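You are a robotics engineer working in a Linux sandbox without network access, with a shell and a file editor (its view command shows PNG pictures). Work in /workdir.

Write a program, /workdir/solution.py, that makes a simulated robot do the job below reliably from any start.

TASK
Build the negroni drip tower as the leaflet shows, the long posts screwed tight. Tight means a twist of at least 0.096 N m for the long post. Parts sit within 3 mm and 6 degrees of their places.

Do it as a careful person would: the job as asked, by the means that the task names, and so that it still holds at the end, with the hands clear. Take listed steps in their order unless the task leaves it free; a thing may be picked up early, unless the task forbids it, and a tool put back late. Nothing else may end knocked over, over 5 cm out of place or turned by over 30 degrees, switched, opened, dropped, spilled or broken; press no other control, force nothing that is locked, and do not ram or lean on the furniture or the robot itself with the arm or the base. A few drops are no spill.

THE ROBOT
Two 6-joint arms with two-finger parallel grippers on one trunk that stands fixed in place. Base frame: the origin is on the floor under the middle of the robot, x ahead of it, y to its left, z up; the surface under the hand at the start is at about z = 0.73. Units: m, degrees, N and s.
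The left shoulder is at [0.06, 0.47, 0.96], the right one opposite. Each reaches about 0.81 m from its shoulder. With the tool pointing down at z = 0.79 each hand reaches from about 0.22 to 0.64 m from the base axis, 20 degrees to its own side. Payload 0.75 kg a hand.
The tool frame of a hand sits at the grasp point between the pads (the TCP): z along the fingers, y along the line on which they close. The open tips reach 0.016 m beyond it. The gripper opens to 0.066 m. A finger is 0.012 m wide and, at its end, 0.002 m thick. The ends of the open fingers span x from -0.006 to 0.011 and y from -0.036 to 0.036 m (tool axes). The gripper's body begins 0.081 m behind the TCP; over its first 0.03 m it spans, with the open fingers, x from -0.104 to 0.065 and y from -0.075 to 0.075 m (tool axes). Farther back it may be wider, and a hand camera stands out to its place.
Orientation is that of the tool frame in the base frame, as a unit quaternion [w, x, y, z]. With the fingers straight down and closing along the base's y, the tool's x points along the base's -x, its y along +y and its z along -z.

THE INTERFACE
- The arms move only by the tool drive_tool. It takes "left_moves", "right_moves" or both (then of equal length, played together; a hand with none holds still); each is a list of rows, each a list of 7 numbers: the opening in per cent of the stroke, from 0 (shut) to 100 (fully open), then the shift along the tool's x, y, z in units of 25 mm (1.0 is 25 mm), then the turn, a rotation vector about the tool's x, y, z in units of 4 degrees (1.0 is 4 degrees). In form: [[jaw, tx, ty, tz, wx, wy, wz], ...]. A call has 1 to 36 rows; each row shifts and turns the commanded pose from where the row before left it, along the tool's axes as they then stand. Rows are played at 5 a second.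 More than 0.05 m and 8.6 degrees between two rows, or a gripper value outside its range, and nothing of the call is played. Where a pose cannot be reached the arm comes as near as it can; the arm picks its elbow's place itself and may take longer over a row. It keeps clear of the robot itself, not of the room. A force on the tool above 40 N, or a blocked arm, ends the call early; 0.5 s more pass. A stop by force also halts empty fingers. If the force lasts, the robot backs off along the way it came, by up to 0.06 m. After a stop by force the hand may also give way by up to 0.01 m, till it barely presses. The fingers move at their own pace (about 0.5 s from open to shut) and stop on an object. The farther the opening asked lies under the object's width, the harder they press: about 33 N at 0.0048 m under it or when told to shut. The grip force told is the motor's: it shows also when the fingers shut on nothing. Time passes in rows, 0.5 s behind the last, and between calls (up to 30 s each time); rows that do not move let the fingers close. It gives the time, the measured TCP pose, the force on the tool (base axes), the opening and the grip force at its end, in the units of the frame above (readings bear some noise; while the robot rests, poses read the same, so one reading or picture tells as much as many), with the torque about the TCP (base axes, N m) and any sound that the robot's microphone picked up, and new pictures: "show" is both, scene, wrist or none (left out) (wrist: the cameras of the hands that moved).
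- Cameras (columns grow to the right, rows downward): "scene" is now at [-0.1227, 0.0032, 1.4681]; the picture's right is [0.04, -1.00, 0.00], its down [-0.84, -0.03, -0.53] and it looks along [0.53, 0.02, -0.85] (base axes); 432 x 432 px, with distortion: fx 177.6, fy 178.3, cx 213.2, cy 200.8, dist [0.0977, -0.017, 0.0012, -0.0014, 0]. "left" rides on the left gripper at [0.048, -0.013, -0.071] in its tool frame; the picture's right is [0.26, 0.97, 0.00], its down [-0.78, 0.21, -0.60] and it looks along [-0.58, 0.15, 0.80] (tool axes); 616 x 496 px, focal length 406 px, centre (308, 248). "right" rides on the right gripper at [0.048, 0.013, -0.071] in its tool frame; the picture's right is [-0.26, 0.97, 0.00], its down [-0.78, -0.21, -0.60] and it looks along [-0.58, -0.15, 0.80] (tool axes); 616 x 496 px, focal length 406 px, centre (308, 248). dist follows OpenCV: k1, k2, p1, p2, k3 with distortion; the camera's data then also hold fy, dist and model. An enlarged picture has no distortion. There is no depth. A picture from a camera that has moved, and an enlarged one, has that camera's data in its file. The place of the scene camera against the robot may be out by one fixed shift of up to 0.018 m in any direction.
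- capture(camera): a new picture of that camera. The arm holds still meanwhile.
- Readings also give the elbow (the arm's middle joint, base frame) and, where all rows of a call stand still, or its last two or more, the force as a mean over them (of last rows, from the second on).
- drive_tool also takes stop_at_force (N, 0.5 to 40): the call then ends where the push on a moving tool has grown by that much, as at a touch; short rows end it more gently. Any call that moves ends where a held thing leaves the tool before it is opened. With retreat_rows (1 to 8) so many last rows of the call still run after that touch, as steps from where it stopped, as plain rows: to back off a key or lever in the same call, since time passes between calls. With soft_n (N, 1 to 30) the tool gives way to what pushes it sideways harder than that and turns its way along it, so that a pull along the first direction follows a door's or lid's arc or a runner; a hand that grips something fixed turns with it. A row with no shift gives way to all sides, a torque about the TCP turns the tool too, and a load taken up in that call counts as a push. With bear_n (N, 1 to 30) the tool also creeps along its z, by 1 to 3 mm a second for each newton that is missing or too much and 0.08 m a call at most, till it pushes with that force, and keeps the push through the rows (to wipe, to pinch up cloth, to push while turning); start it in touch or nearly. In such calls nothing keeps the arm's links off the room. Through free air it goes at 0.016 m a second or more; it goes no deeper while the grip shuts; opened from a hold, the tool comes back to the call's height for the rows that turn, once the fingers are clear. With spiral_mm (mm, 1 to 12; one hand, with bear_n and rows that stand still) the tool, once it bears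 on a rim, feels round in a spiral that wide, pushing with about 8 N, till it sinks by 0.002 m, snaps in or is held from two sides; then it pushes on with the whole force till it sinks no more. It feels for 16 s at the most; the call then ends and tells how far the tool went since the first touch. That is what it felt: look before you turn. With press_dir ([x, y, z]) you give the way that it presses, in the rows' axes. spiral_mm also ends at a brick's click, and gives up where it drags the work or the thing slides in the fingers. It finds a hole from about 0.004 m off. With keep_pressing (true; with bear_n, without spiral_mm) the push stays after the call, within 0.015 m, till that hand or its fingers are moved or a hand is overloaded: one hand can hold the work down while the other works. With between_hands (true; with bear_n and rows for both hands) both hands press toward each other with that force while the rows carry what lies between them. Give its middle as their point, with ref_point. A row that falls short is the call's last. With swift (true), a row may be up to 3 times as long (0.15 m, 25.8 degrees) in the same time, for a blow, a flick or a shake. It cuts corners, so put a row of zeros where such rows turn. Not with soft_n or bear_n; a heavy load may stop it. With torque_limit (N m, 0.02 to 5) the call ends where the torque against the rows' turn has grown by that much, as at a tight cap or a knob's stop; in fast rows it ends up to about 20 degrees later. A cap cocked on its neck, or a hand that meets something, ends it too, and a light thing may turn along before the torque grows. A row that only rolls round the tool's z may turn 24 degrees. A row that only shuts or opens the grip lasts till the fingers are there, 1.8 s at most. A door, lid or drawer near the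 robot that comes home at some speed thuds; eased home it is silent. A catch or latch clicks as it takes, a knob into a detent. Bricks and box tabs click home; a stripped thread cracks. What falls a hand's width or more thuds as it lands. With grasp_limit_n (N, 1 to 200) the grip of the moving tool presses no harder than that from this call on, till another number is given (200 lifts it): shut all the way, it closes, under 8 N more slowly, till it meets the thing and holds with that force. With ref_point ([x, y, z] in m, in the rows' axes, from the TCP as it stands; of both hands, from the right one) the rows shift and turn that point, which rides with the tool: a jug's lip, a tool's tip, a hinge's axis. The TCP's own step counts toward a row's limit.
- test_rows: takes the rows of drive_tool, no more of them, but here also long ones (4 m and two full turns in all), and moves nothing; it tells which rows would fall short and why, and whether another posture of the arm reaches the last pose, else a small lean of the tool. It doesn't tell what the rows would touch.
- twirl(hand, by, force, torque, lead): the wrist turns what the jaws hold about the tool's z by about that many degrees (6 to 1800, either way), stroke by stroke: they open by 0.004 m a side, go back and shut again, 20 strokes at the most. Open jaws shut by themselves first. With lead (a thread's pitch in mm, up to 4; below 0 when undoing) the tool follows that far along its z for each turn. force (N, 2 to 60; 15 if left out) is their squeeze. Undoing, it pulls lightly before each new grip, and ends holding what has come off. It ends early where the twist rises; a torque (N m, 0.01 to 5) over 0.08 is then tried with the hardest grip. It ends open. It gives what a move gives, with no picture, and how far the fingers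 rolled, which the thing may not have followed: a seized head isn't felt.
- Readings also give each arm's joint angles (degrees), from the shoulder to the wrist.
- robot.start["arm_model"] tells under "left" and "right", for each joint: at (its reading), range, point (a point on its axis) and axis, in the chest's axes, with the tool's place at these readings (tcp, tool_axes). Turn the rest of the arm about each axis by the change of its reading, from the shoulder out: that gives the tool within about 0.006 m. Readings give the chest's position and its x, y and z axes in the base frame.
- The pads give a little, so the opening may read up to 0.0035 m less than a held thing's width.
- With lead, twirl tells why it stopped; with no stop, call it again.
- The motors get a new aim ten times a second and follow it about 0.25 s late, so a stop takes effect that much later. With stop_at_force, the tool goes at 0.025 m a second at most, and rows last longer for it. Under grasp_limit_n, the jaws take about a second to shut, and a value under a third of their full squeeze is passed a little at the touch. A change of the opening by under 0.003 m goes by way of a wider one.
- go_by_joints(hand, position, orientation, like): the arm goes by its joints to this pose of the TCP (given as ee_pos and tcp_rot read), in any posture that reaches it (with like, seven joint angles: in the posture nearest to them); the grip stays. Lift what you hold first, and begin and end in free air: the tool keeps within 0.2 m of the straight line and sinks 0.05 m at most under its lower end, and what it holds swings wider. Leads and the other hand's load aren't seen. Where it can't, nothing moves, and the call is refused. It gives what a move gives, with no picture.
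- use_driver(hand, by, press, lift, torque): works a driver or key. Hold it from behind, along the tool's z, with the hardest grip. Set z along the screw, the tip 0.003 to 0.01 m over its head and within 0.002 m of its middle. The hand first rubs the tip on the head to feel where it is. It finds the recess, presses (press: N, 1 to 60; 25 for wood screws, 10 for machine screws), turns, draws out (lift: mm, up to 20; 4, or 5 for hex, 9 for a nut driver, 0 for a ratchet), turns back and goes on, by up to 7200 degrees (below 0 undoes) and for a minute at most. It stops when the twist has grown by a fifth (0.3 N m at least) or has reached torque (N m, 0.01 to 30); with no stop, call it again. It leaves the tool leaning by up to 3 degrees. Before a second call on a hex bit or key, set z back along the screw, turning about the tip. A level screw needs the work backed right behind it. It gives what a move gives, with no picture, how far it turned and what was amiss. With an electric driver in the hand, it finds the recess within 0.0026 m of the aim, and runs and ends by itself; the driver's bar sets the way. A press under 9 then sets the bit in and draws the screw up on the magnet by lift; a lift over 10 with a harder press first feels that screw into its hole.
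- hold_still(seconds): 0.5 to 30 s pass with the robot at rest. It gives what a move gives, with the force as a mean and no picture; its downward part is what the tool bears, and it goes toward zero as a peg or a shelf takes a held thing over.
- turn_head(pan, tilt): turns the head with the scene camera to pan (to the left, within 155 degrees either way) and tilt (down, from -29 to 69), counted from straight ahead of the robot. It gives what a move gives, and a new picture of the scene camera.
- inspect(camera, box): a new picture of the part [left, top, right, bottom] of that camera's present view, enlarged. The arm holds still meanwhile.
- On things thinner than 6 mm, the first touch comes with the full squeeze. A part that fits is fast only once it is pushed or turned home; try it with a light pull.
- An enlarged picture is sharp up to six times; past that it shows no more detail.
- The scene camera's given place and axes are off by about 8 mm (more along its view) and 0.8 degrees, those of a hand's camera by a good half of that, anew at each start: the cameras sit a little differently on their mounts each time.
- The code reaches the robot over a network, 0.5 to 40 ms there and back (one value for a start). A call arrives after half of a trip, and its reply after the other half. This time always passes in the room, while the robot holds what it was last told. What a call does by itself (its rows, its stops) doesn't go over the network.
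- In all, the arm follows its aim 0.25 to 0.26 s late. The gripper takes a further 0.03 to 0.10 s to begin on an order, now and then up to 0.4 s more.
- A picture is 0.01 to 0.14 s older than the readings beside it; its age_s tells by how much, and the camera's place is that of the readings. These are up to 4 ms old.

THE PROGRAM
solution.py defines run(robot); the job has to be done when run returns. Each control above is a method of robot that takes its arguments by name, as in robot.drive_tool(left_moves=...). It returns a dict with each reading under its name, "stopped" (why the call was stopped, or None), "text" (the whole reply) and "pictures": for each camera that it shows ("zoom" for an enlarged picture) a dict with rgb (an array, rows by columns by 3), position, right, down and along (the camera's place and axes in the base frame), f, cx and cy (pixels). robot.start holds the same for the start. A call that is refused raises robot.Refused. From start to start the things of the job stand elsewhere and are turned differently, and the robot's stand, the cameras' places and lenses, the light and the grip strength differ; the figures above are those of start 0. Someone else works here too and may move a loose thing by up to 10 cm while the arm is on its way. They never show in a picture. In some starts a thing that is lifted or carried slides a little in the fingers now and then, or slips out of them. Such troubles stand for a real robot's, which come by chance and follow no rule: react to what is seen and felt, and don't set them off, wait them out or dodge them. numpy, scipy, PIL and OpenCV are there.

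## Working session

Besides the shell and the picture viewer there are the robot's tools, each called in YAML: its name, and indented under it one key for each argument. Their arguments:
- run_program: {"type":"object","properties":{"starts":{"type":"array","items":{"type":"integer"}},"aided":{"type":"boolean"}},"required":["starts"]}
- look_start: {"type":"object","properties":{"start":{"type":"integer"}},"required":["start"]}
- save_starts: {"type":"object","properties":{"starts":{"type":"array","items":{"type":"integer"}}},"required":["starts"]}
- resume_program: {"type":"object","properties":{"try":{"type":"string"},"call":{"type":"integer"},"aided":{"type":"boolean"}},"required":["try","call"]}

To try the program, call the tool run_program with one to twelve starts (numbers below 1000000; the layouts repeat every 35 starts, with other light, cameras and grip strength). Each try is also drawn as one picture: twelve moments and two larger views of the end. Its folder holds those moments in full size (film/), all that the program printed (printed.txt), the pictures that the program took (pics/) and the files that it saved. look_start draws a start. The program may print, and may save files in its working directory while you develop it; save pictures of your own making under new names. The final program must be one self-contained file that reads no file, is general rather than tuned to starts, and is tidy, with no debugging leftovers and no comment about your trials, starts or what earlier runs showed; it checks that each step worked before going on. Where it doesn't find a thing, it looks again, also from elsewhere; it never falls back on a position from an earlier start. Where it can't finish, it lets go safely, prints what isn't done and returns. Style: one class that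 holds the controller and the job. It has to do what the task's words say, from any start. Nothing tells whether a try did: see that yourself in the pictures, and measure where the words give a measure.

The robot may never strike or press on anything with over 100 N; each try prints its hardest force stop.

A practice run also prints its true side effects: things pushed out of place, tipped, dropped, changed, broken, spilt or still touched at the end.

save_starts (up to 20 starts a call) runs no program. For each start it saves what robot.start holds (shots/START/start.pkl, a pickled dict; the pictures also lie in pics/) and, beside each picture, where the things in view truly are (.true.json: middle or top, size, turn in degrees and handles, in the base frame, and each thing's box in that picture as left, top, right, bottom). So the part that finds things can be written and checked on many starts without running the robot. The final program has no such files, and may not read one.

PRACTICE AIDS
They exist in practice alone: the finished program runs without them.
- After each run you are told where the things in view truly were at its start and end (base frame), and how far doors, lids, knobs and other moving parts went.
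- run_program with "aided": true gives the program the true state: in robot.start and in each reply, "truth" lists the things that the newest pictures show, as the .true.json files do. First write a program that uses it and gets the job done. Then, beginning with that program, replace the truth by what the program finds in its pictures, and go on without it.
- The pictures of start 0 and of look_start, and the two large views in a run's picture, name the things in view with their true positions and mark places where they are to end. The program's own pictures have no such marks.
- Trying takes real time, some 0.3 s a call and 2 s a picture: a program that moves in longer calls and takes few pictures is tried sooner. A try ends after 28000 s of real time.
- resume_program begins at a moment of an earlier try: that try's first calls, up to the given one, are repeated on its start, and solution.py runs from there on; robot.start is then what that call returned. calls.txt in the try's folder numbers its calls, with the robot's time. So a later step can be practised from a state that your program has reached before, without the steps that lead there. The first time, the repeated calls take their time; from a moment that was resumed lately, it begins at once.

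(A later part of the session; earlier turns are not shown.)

View /tmp/k_040_start25.png

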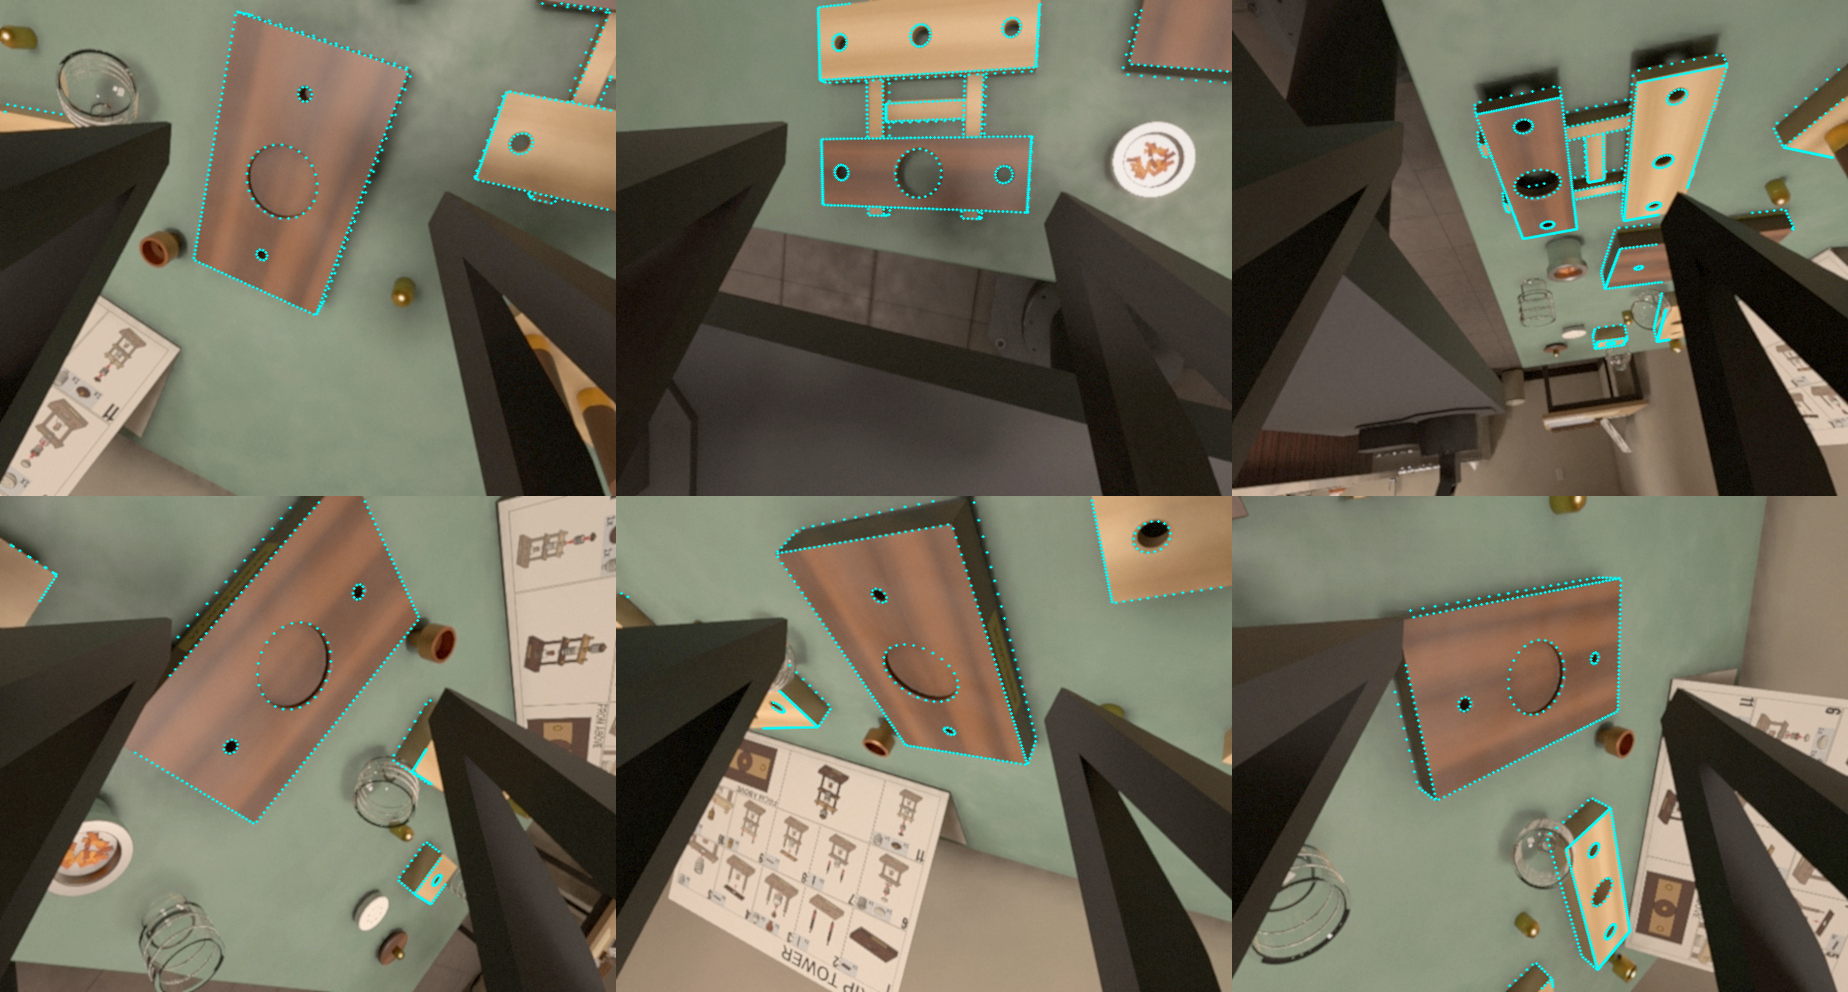

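```bash
cd /workdir; ls; wc -l src/*.py; cat src/a_geometry.py
```

```text
__pycache__
dev
pano
pics
runs
shots
solution.py
src
start0
   447 src/a_geometry.py
   430 src/b_sight.py
   196 src/c_motion.py
   348 src/d_hands.py
   444 src/e_survey.py
   190 src/f_plans.py
   336 src/g_job.py
     4 src/z_run.py
  2395 total
"""Builds the negroni drip tower.

Lengths are in millimetres and angles in radians unless a name says otherwise.
Poses are 4 x 4 matrices. One Kalman filter holds the errors of the arms and
cameras together with the poses of all things; it is fed by fitting the outlines
of the known shapes to the pictures.
"""
import itertools
from copy import copy
from types import SimpleNamespace as Record

import cv2
import numpy as np
from scipy.linalg import block_diag
from scipy.spatial import ConvexHull
from scipy.spatial.transform import Rotation

DEG = np.pi / 180
TABLE = 730.0
SIDE = {"left": -1, "right": 1}
OTHER = {"left": "right", "right": "left"}
UP = np.array([0.0, 0.0, 1.0])
WORKSPACE = np.array([*itertools.product((190, 820), (-690, 560), (TABLE, TABLE + 60)), (880, 0, TABLE + 280)])
EDGE, BRIGHT_LINE, DARK_LINE = range(3)
LINE_WIDTH, CLOSE_UP, TILE = 1.5, 2.3, 0.22
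BACK, LIFT, HOVER = 58.0, 36.0, 22.0
IN_HAND = [0.3 * DEG, 1.0 * DEG, 0.3 * DEG, 0.8, 0.25, 0.8]
SLID = [0.6 * DEG, 11 * DEG, 0.6 * DEG, 3.0, 0.3, 3.5]
CREPT, PUSHED = [0, 0, 0.3 * DEG, 0.5, 0.5, 0], [0, 0, 3 * DEG, 7, 7, 0]
JITTER = [0.06 * DEG] * 3 + [0.2] * 3
MODEL_ERROR = [0.1 * DEG] * 3 + [0.12] * 3


# ---------------------------------------------------------------- geometry

def pose(rotation=np.eye(3), position=(0, 0, 0)):
    result = np.eye(4)
    result[:3, :3], result[:3, 3] = rotation, position
    return result


def shift(x=0.0, y=0.0, z=0.0):
    return pose(position=(x, y, z))


def turn(axis, angle):
    """A rotation about the x, y or z axis (0, 1, 2)."""
    i, j = (axis + 1) % 3, (axis + 2) % 3
    result = np.eye(4)
    result[i, i] = result[j, j] = np.cos(angle)
    result[j, i] = np.sin(angle)
    result[i, j] = -result[j, i]
    return result


def nudge(vector):
    """The pose given by a rotation vector and a shift."""
    return pose(cv2.Rodrigues(np.asarray(vector[:3], float))[0], vector[3:])


def inverse(frame):
    return pose(frame[:3, :3].T, -frame[:3, :3].T @ frame[:3, 3])


def apply(frame, points):
    return np.asarray(points) @ frame[:3, :3].T + frame[:3, 3]


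def adjoint(frame):
    """Turns a small nudge in this frame's axes into a twist of the world."""
    rotation, (x, y, z) = frame[:3, :3], frame[:3, 3]
    result = np.zeros((6, 6))
    result[:3, :3] = result[3:, 3:] = rotation
    result[3:, :3] = np.array([[0, -z, y], [z, 0, -x], [-y, x, 0]]) @ rotation
    return result


def rotation_between(a, b):
    """The rotation vector, in world axes, that takes pose a to pose b."""
    return Rotation.from_matrix(b[:3, :3] @ a[:3, :3].T).as_rotvec()


def between(a, b, part):
    step = Rotation.from_rotvec(rotation_between(a, b) * part).as_matrix()
    return pose(step @ a[:3, :3], a[:3, 3] + part * (b[:3, 3] - a[:3, 3]))


def norm(vectors):
    return np.linalg.norm(vectors, axis=-1)


def unit(vectors):
    return vectors / np.maximum(norm(vectors), 1e-9)[..., None]


def wrap(angle, period=2 * np.pi):
    return (angle + period / 2) % period - period / 2


def yaw_of(frame):
    return np.arctan2(frame[1, 0], frame[0, 0])


def tilt_of(frame):
    return np.arccos(np.clip(frame[2, 2], -1, 1))


def cloud(points):
    """Points with the ball that holds them."""
    centre = (points.min(0) + points.max(0)) / 2
    return Record(points=points, centre=centre, radius=norm(points - centre).max())


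def hull(points):
    """A convex body: its corners, their ball and its bounding planes."""
    points = np.array(points, float)
    outside = ConvexHull(points)
    body = cloud(points[outside.vertices])
    body.planes = np.unique(outside.equations.round(4), axis=0)
    return body


def surround(clouds):
    return Record(clouds=clouds, centres=np.array([c.centre for c in clouds]), radii=np.array([c.radius for c in clouds]))


def body_gaps(body, frame, around):
    """Distances from a convex body at this pose to the clouds near it; the first is the least."""
    near = norm(around.centres - apply(frame, body.centre)) < around.radii + body.radius + 60
    normals = body.planes[:, :3] @ frame[:3, :3].T
    limits = (body.planes[:, 3] - normals @ frame[:3, 3])[:, None]
    return sorted((normals @ around.clouds[n].points.T + limits).max(0).min() for n in np.flatnonzero(near)) or [99.0]


def cuboid(xs, ys, zs):
    return hull(list(itertools.product(xs, ys, zs)))


# ---------------------------------------------------------------- the arms

REACH = 199.7
SHOULDER = {hand: shift(60, -470 * side, 960) for hand, side in SIDE.items()}
JOINT_LOW = np.array([-100, -95, 24, -115, 14, -168]) * DEG
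JOINT_HIGH = np.array([100, 68, 165, 115, 120, 168]) * DEG
PARKED = np.array([-5, -21, 114, 0, 87, 0]) * DEG
LEVERS = np.array([520, 520, 400, 150, 210, 100])
OPEN = 66.0
PAD_X, PAD_TIP = 3.5, 16.0
FINGERS = [hull([(x, side * y, z) for z, xs, ys in ((16, (-2, 9), (0, 2)), (-35, (-22, 23), (3, 24.5)),
                                                    (-50, (-27, 28), (5, 28)), (-72, (-19, 20), (7, 29)))
                 for x in xs for y in ys]) for side in (-1, 1)]
HAND = [hull([(x, y, z) for z, xs in ((-71, (-19, 20)), (-81, (-30, 30)), (-114, (-30, 30))) for x in xs for y in (-76, 76)]),
        cuboid((-104, -30), (-25, 25), (-140, -79)), cuboid((30, 63), (-28, 28), (-100, -66)),
        cuboid((-32, 32), (-38, 38), (-215, -114))]
FOREARM = cuboid((-32, 32), (-42, 42), (-25, 325))
UPPER_ARM = cuboid((-35, 90), (-50, 50), (0, 335))
PLATE_FRONT, PLATE_TOP = 180.0, 835.0
PLATE = cuboid((-100, PLATE_FRONT), (-600, 600), (790, PLATE_TOP))
CAMERA_ON_HAND = {hand: turn(2, side * 14.85 * DEG) @ shift(49.7, 0, -71) @ turn(1, -36.64 * DEG) @ turn(2, np.pi / 2)
                  for hand, side in SIDE.items()}


def links(hand, q):
    """The frames behind each of the six joints; the last is the tool's."""
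    side = SIDE[hand]
    steps = (SHOULDER[hand] @ turn(2, side * q[0]), turn(1, q[1]), shift(60, 0, 300) @ turn(1, q[2]),
             shift(z=300) @ turn(2, side * q[3]), turn(1, q[4]), shift(z=REACH) @ turn(2, side * q[5]))
    return list(itertools.accumulate(steps, np.matmul))


def joints_for(hand, tool):
    """Joint angles, elbow up, that come as near to this tool pose as the arm's length allows."""
    side = SIDE[hand]
    wrist = tool[:3, 3] - REACH * tool[:3, 2] - SHOULDER[hand][:3, 3]
    upper, lower, crank = np.hypot(60, 300), 300.0, np.arctan2(60, 300)
    bend = np.arccos(np.clip((wrist @ wrist - upper ** 2 - lower ** 2) / (2 * upper * lower), -1, 1))
    bearing = np.arctan2(wrist[1], wrist[0])
    line = np.arctan2(np.hypot(wrist[0], wrist[1]), wrist[2])
    shoulder = line - np.arctan2(lower * np.sin(bend), upper + lower * np.cos(bend)) - crank
    rest = (turn(2, bearing) @ turn(1, shoulder + bend + crank)).T @ tool
    return np.array([side * bearing, shoulder, bend + crank, side * np.arctan2(rest[1, 2], rest[0, 2]),
                     np.arccos(np.clip(rest[2, 2], -1, 1)), side * np.arctan2(rest[2, 1], -rest[2, 0])])


def from_shoulder(hand, points):
    """The level distance and the bearing of points from an arm's shoulder."""
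    x, y, _ = (points - SHOULDER[hand][:3, 3]).T
    return np.hypot(x, y), np.arctan2(y, x)


def joint_lag(q):
    """How far each joint comes to rest from its command after moving down (first row) or up."""
    reach = 306 * np.sin(q[1] + 0.2) + 300 * np.sin(q[1] + q[2]) + 50 * np.sin(q[1] + q[2] + q[4])
    return np.array([[0.12, 0.0043 * reach - 0.15, 0.95, 0.24, 0.3, 0.08],
                     [-0.13, 0.0006 * reach - 0.03, 0.03, -0.2, -0.24, -0.1]]) * DEG


def joint_room(q):
    """How far the nearest joint is from the end of its usable range."""
    return min((q - JOINT_LOW).min(), (JOINT_HIGH - q).min())


def opening_for(width):
    return min(width + 15, OPEN)


# ---------------------------------------------------------------- shapes

GRID = 0.25


def turned(profile, creases=(), bands=(), rims=(), shoulder=(), frame=np.eye(4)):
    """A solid of revolution with its visible circles (radius, height).

    Glass has painted bands, rims that show from afar as dark lines on the near side or all round,
    and perhaps a shoulder whose contour shows from above.
    """
    profile = np.array(profile, float)
    radius, height = profile.max(0)
    section = np.vstack([profile, profile[::-1] * (-1, 1)])
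    filled = np.zeros((int((height + 16) / GRID), int((radius + 16) / GRID)), np.uint8)
    cv2.fillPoly(filled, [np.round((section + 8) / GRID).astype(np.int32)], 1)
    field = (cv2.distanceTransform(1 - filled, cv2.DIST_L2, 3) - cv2.distanceTransform(filled, cv2.DIST_L2, 3)) * GRID
    return Record(round=True, profile=profile, creases=creases, bands=bands, rims=rims, shoulder=shoulder,
                  field=field, frame=frame)


def board(length, width, height, holes=(), frame=np.eye(4)):
    """A box lying along x, with holes (x, radius, chamfer) along its middle line."""
    return Record(round=False, size=np.array([length, width, height], float), holes=holes, bands=(), frame=frame)


def ring(radius, height, step, x=0.0):
    angles = np.linspace(0, 2 * np.pi, max(10, int(2 * np.pi * radius / step)), endpoint=False)
    cos, sin = np.cos(angles), np.sin(angles)
    return np.c_[x + radius * cos, radius * sin, 0 * cos + height], np.c_[-sin, cos, 0 * cos]


def stroke(start, end, step):
    start, end = np.array(start, float), np.array(end, float)
    count = max(1, int(norm(end - start) / step))
    parts = (np.arange(count)[:, None] + 0.5) / count
    return start + parts * (end - start), np.tile(unit(end - start), (count, 1))


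def turned_edges(piece, eye, step, close):
    """Yields points, tangents and the look of the piece's edges, as seen from the eye."""
    profile, glass = piece.profile, bool(piece.bands)
    normals = unit(np.diff(profile, axis=0)[:, ::-1] * (1, -1))
    distance, bearing = np.hypot(eye[0], eye[1]), np.arctan2(eye[1], eye[0])

    def facing(normal, points):
        outward = unit(points * (1, 1, 0))
        return ((normal[0] * outward + normal[1] * UP) * unit(eye - points)).sum(1)

    def near_side(radius, height, whole=False):
        points, tangents = ring(radius, height, step)
        near = (facing((1, 0), points) > 0) | whole
        return points[near], tangents[near]

    side_on = eye[2] - profile[:, 1].max() / 2 < 0.45 * distance
    end_on = distance - profile[:, 0].max() < 0.24 * (eye[2] - 30)
    for radius, height in () if end_on and piece.shoulder else piece.bands:
        for depth in (0, 2) if close else (1.0 if side_on else 0.5,):
            yield *near_side(radius, height - depth), EDGE if close else BRIGHT_LINE
    for radius, height, whole in piece.rims if not close else ():
        yield *near_side(radius, height, whole and not side_on), DARK_LINE
    for radius, height in piece.creases if close or not glass else ():
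        yield *ring(radius, height, step), EDGE
    for k, ((r0, z0), (r1, z1), normal) in enumerate(zip(profile, profile[1:], normals)):
        if r0 > 0 and not glass and (r0, z0) not in piece.creases or end_on and (r0, z0) in piece.shoulder:
            points, tangents = ring(r0, z0, step)
            sides = facing(normals[k - 1], points), facing(normal, points)
            underside = min(normals[k - 1][1], normal[1]) < -0.9 and not glass
            outline = (np.maximum(*sides) > 0) & ((np.minimum(*sides) < 0) | underside)
            yield points[outline], tangents[outline], EDGE
        if normal[0] > 0.3 and z1 - z0 > 2.5 and (not glass or side_on or close and z1 > 25):
            cosine = (r0 - normal[1] / normal[0] * (eye[2] - z0)) / max(distance, 1e-6)
            spacing = step * (1.5 if glass and not side_on else 0.7)
            for angle in bearing + np.arccos(cosine) * np.array([-1, 1]) if abs(cosine) < 1 else ():
                cos, sin = np.cos(angle), np.sin(angle)
                yield *stroke((r0 * cos, r0 * sin, z0), (r1 * cos, r1 * sin, z1), spacing), EDGE


def board_edges(piece, eye, step, close):
    length, width, height = piece.size
    corners = np.array([(1, 1), (-1, 1), (-1, -1), (1, -1)]) * (length / 2, width / 2)
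    seen = [eye[1] > width / 2, eye[0] < -length / 2, eye[1] < -width / 2, eye[0] > length / 2]
    for k in range(4):
        a, b = corners[k], corners[(k + 1) % 4]
        yield *stroke((*a, height), (*b, height), step * min(1, 1.5 * norm(b - a) / length)), EDGE
        if seen[k]:
            yield *stroke((*a, 0), (*b, 0), 2 * step), EDGE
        if seen[k] != seen[k - 1]:
            yield *stroke((*a, 0), (*a, height), step), EDGE
    for x, radius, chamfer in piece.holes if eye[2] > height else ():
        yield *ring(radius + chamfer, height, step * (1.6 if radius > 15 else 0.5 if close else 0.7), x), EDGE


def distance_to(piece, points):
    """Signed distance from points (in the piece's frame) to the piece; only small values are exact."""
    if piece.round:
        rows, columns = piece.field.shape
        row = np.clip((points[..., 2] + 8) / GRID + 0.5, 0, rows - 1).astype(int)
        column = np.minimum((np.hypot(points[..., 0], points[..., 1]) + 8) / GRID + 0.5, columns - 1).astype(int)
        return piece.field[row, column]
    result = (np.abs(points - (0, 0, piece.size[2] / 2)) - piece.size / 2).max(-1)
    for x, radius, _ in piece.holes:
        result = np.maximum(result, radius - np.hypot(points[..., 0] - x, points[..., 1]))
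    return result


def skin(piece, step=5.0):
    """Points spread over the piece's outside."""
    if piece.round:
        top = int(piece.profile[:, 1].argmax()) + 2
        outer = piece.profile[:top]
        levels = [a + t * (b - a) for a, b in zip(outer, outer[1:])
                  for t in np.linspace(0, 1, int(norm(b - a) / step) + 1, endpoint=False)] + [outer[-1]]
        points = np.vstack([ring(radius, height, step)[0] for radius, height in levels])
    else:
        spacing = step * (1.4 if piece.size.max() < 260 else 3)
        axes = [np.linspace(0, 1, int(size / spacing) + 2) for size in piece.size]
        grid = np.array(list(itertools.product(*axes)))
        points = (grid[((grid == 0) | (grid == 1)).any(1)] - (0.5, 0.5, 0)) * piece.size
    return apply(piece.frame, points)


def leanings(profile):
    """The tilts at which a turned thing can lie: those of the long edges of its section's hull."""
    section = np.vstack([profile, profile * (-1, 1)])
    corners = section[ConvexHull(section).vertices]
    edges = np.roll(corners, -1, axis=0) - corners
    return sorted(np.arctan2(dz, dr) for dr, dz in edges if dz >= 0 and np.hypot(dr, dz) > 12 and (dz > 0 or dr < 0))


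def shape(material, *pieces, grips=()):
    """A thing's shape. A grip is (width, lowest height for the fingertips, top of the gripped band).

    A turned thing that stands on its head is gripped at its widest band, with the heights counted from the head.
    """
    result, first = cloud(np.vstack([skin(piece) for piece in pieces])), pieces[0]
    result.pieces, result.grips, result.height = pieces, grips, result.points[:, 2].max()
    result.material, result.round, result.glass = material, first.round, material == "glass"
    result.leanings, result.rests, result.head_grips, result.least_support = [], [], [], 0.3 if result.glass else 0.42
    if first.round:
        radii, heights = first.profile[first.profile[:, 0] == first.profile[:, 0].max()].T
        result.leanings, result.band = leanings(first.profile), (heights.min(), heights.max())
        result.rests = sorted({*result.leanings, np.pi / 2})
        result.head_grips = [(2 * radii[0], result.height - heights.max() + 1, result.height - heights.min(), True)]
    result.size_error = 0.2 / (grips[0][0] if grips else 2 * result.radius)
    local = apply(inverse(first.frame), result.points)
    face = result.points if first.round else result.points[(local[:, 2] > first.size[2] - 0.1)
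                                                           & (distance_to(first, local - UP) < 0)]
    if material == "steel":
        face = np.vstack([ring(radius, result.height - sunk, 4)[0] for radius, sunk in ((24, 0), (9, 7), (4, 7))])
    if material == "paper":
        face = face[face[:, 2] < 60]
    result.level = face[:, 2].mean()
    result.inside = (face + 0.15 * (face.mean(0) - face))[np.random.default_rng(0).permutation(len(face))[:60]]
    result.body = hull(np.vstack([ring(1.05 * r, z, 99)[0] for r, z in first.profile]) if first.round else result.points)
    return result


def resting(form, tilt, yaw):
    """The pose of a thing that rests on the plane z = 0 with its middle over the origin."""
    frame = turn(2, yaw) @ turn(1, -tilt)
    return shift(*-apply(frame, form.centre)[:2], -apply(frame, form.points)[:, 2].min()) @ frame


# Ranges of brightness and of the two colour differences, counted from those of the table.
MATERIALS = {
    "table": [((-1.2, -0.14, -0.14), (0.5, 0.12, 0.12))],
    "paper": [((0.05, 0.2, -0.1), (1.2, 0.45, 0.14))],
    "china": [((0.35, 0.2, -0.12), (1.5, 0.42, 0.12))],
    "steel": [((-0.7, 0.3, -0.05), (0.55, 0.5, 0.18)), ((-0.35, 0.92, 0.55), (0.4, 1.5, 1.2))],
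    "pale wood": [((-0.05, 0.55, 0.38), (0.7, 0.76, 0.7))],
    "dark wood": [((-1.3, 0.68, 0.25), (-0.08, 1.02, 0.7))],
    "brass": [((-1.3, 0.2, 0.65), (0.2, 0.75, 1.7)), ((-1.6, 0.75, 1.0), (0.0, 1.4, 1.9))],
    "copper": [((-1.8, 0.9, 0.55), (-0.3, 2.4, 1.2))],
}
# The share of its outline that has to show before a stray part counts as found.
CLEAR = {"china": 0.76, "pale wood": 0.67, "dark wood": 0.6, "copper": 0.55, "steel": 0.42, "brass": 0.3, "glass": 0.0}

SPAN = 66.0
SHAPES = {
    "base": shape("dark wood", board(200, 120, 26, [(-SPAN, 4.2, 0.6), (0, 28, 0.5), (SPAN, 4.2, 0.6)])),
    "dark shelf": shape("dark wood", board(168, 54, 10, [(-SPAN, 5.5, 0.7), (0, 18, 0.7), (SPAN, 5.5, 0.7)]),
                        grips=[(54, -3, 10)]),
    "pale shelf": shape("pale wood", board(168, 54, 10, [(-SPAN, 5.5, 0.7), (0, 7, 0.7), (SPAN, 5.5, 0.7)]),
                        grips=[(54, -3, 10)]),
    "long post": shape("dark wood", turned(
        [(0, 0), (4, 0), (4, 12), (10.3, 12), (10.3, 124), (5, 124), (5, 147.5), (3, 150), (0, 150)],
        [(10.3, 12), (10.3, 124), (3, 150)]), grips=[(20.6, 88, 124)]),
    "short post": shape("dark wood", turned(
        [(0, 16), (5, 16), (5, 0), (10.3, 0), (10.3, 76), (5, 76), (5, 95.5), (3, 98), (0, 98)],
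        [(10.3, 0), (10.3, 17), (10.3, 76), (3, 98)]), grips=[(20.6, 24, 60)]),
    "finial": shape("brass", turned(
        [(0, 13), (5, 13), (5, 0), (9, 0), (9, 19.5), (6.7, 24), (3, 26), (0, 26)], [(9, 0)]), grips=[(18, 4, 19.5)]),
    "funnel": shape("copper", turned(
        [(0, 0), (8, 0), (8, 16), (15.5, 16), (15.5, 31.5), (15, 32), (12.5, 32), (12.5, 20), (5, 18), (5, 5), (0, 5)],
        [(15.5, 31.5), (12.5, 32), (5, 18)]), grips=[(31, 18, 31.5)]),
    "basket": shape("steel", turned(
        [(0, 0), (20, 0), (20, 27), (23.7, 27), (23.7, 36.5), (23.2, 37), (17.5, 37), (16, 35.5), (16, 28), (0, 28)],
        [(23.7, 36.5), (17.5, 37)]), grips=[(47.4, 29.5, 36.5)]),
    "spreader": shape("china", turned(
        [(0, 0), (15.5, 0), (15.5, 6), (23.5, 6), (23.5, 14), (22.5, 15), (0, 15)], [(23.5, 14)]), grips=[(47, 8, 14)]),
    "valve": shape("brass", turned(
        [(0, 0), (3, 0), (6.5, 6), (6.5, 20), (14.7, 20), (14.7, 42.3), (14, 43), (12.5, 43), (10.5, 41), (10.5, 30), (0, 30)],
        [(14.7, 42.3), (10.5, 41)]), turned(
        [(0, 0), (2, 0), (2, 7), (4.3, 7), (4.3, 10.3), (0, 10.3)], [(4.3, 10.3)],
        frame=shift(14.5, 0, 24) @ turn(1, np.pi / 2)), grips=[(29.4, 30, 42)]),
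    "lid": shape("dark wood", turned(
        [(0, 0), (23.5, 0), (23.5, 6), (27.7, 6), (27.7, 11), (26.7, 12), (7, 12), (7, 24.5), (5.5, 26), (0, 26)],
        [(27.7, 11), (7, 12), (7, 24.5)]), grips=[(14, 14.5, 24.5)]),
    "flask": shape("glass", turned(
        [(0, 0), (27, 0), (27, 40), (24, 48), (12, 56), (12, 66), (9, 66), (0, 60)], [(12, 66), (9.5, 66)],
        [(27.2, 17.6), (27.2, 27.6), (27.2, 37.6)], [(10.5, 66, True)], [(27, 0), (27, 40), (24, 48)]),
        grips=[(54, 16, 40), (24, 57, 66)]),
    "chamber": shape("glass", turned(
        [(0, 0), (17.5, 0), (17.5, 21), (24, 21), (24, 57), (21, 57), (21, 22), (0, 22)], [(24, 57), (21, 57)],
        [(24.2, 34.5), (24.2, 46.5)], [(22.5, 57, True), (23.5, 23, False), (17, 23, True)]), grips=[(48, 33, 57)]),
    "reservoir": shape("glass", turned(
        [(0, 0), (10, 0), (10, 13), (27, 24), (27, 61), (24, 61), (24, 25), (0, 15)], [(27, 61), (24, 61)],
        [(27.2, 34.5), (27.2, 43.5), (27.2, 52.5)], [(25.5, 61, True), (26.5, 25, False)]), grips=[(54, 34, 61)]),
    "rack": shape("pale wood", board(230, 60, 22)),
    "long block": shape("pale wood", board(240, 70, 28, [(-85, 8.5, 0), (-10, 18, 0), (75, 10.5, 0)])),
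    "small block": shape("pale wood", board(60, 60, 28, [(0, 8, 0)])),
    "shelf rest": shape("pale wood", *(board(14, 168, 14, frame=shift(x)) for x in (-40, 40)), board(66, 14, 8)),
    "leaflet": shape("paper", board(424, 304, 4, frame=turn(0, 60 * DEG) @ shift(y=152))),
}

# The leaflet's steps: each part with its seat on the base (x, z), and how deep it goes in.
SEATS = {"long post 1": (-SPAN, 20, 6), "long post 2": (SPAN, 20, 6), "flask": (0, 20, 6), "funnel": (0, 70, 16),
         "dark shelf": (0, 138, 26), "chamber": (0, 127, 21), "basket": (0, 157, 27), "spreader": (0, 188, 6),
         "short post 1": (-SPAN, 148, 16), "short post 2": (SPAN, 148, 16), "pale shelf": (0, 224, 22),
         "finial 1": (-SPAN, 234, 12), "finial 2": (SPAN, 234, 12), "valve": (0, 215, 19), "reservoir": (0, 244, 13),
         "lid": (0, 297.5, 7)}
SCREWED_HOME, RAIL, RECESS = 14.0, 14.0, 20.0
STROKE, SNUG, TIGHT = 300 * DEG, 0.1, 0.14
AWKWARD, MOST_TROUBLES, UPENDED = 15.0, 14, 115 * DEG
SHELVES = ("dark shelf", "pale shelf")
RACKED = {"long post 1": (-90, 10), "long post 2": (-30, 10), "short post 1": (30, 22), "short post 2": (90, 22)}
SHAPES["full rack"] = shape("pale wood", *SHAPES["rack"].pieces, *(
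    Record(**vars(SHAPES[name[:-2]].pieces[0]) | {"frame": shift(x, 0, z)}) for name, (x, z) in RACKED.items()))
FIXTURES = ("leaflet", "rack", "shelf rest", "long block", "small block")
TIPPY, ON_VALVE = ("reservoir", "valve", "funnel"), ("reservoir", "lid")
```

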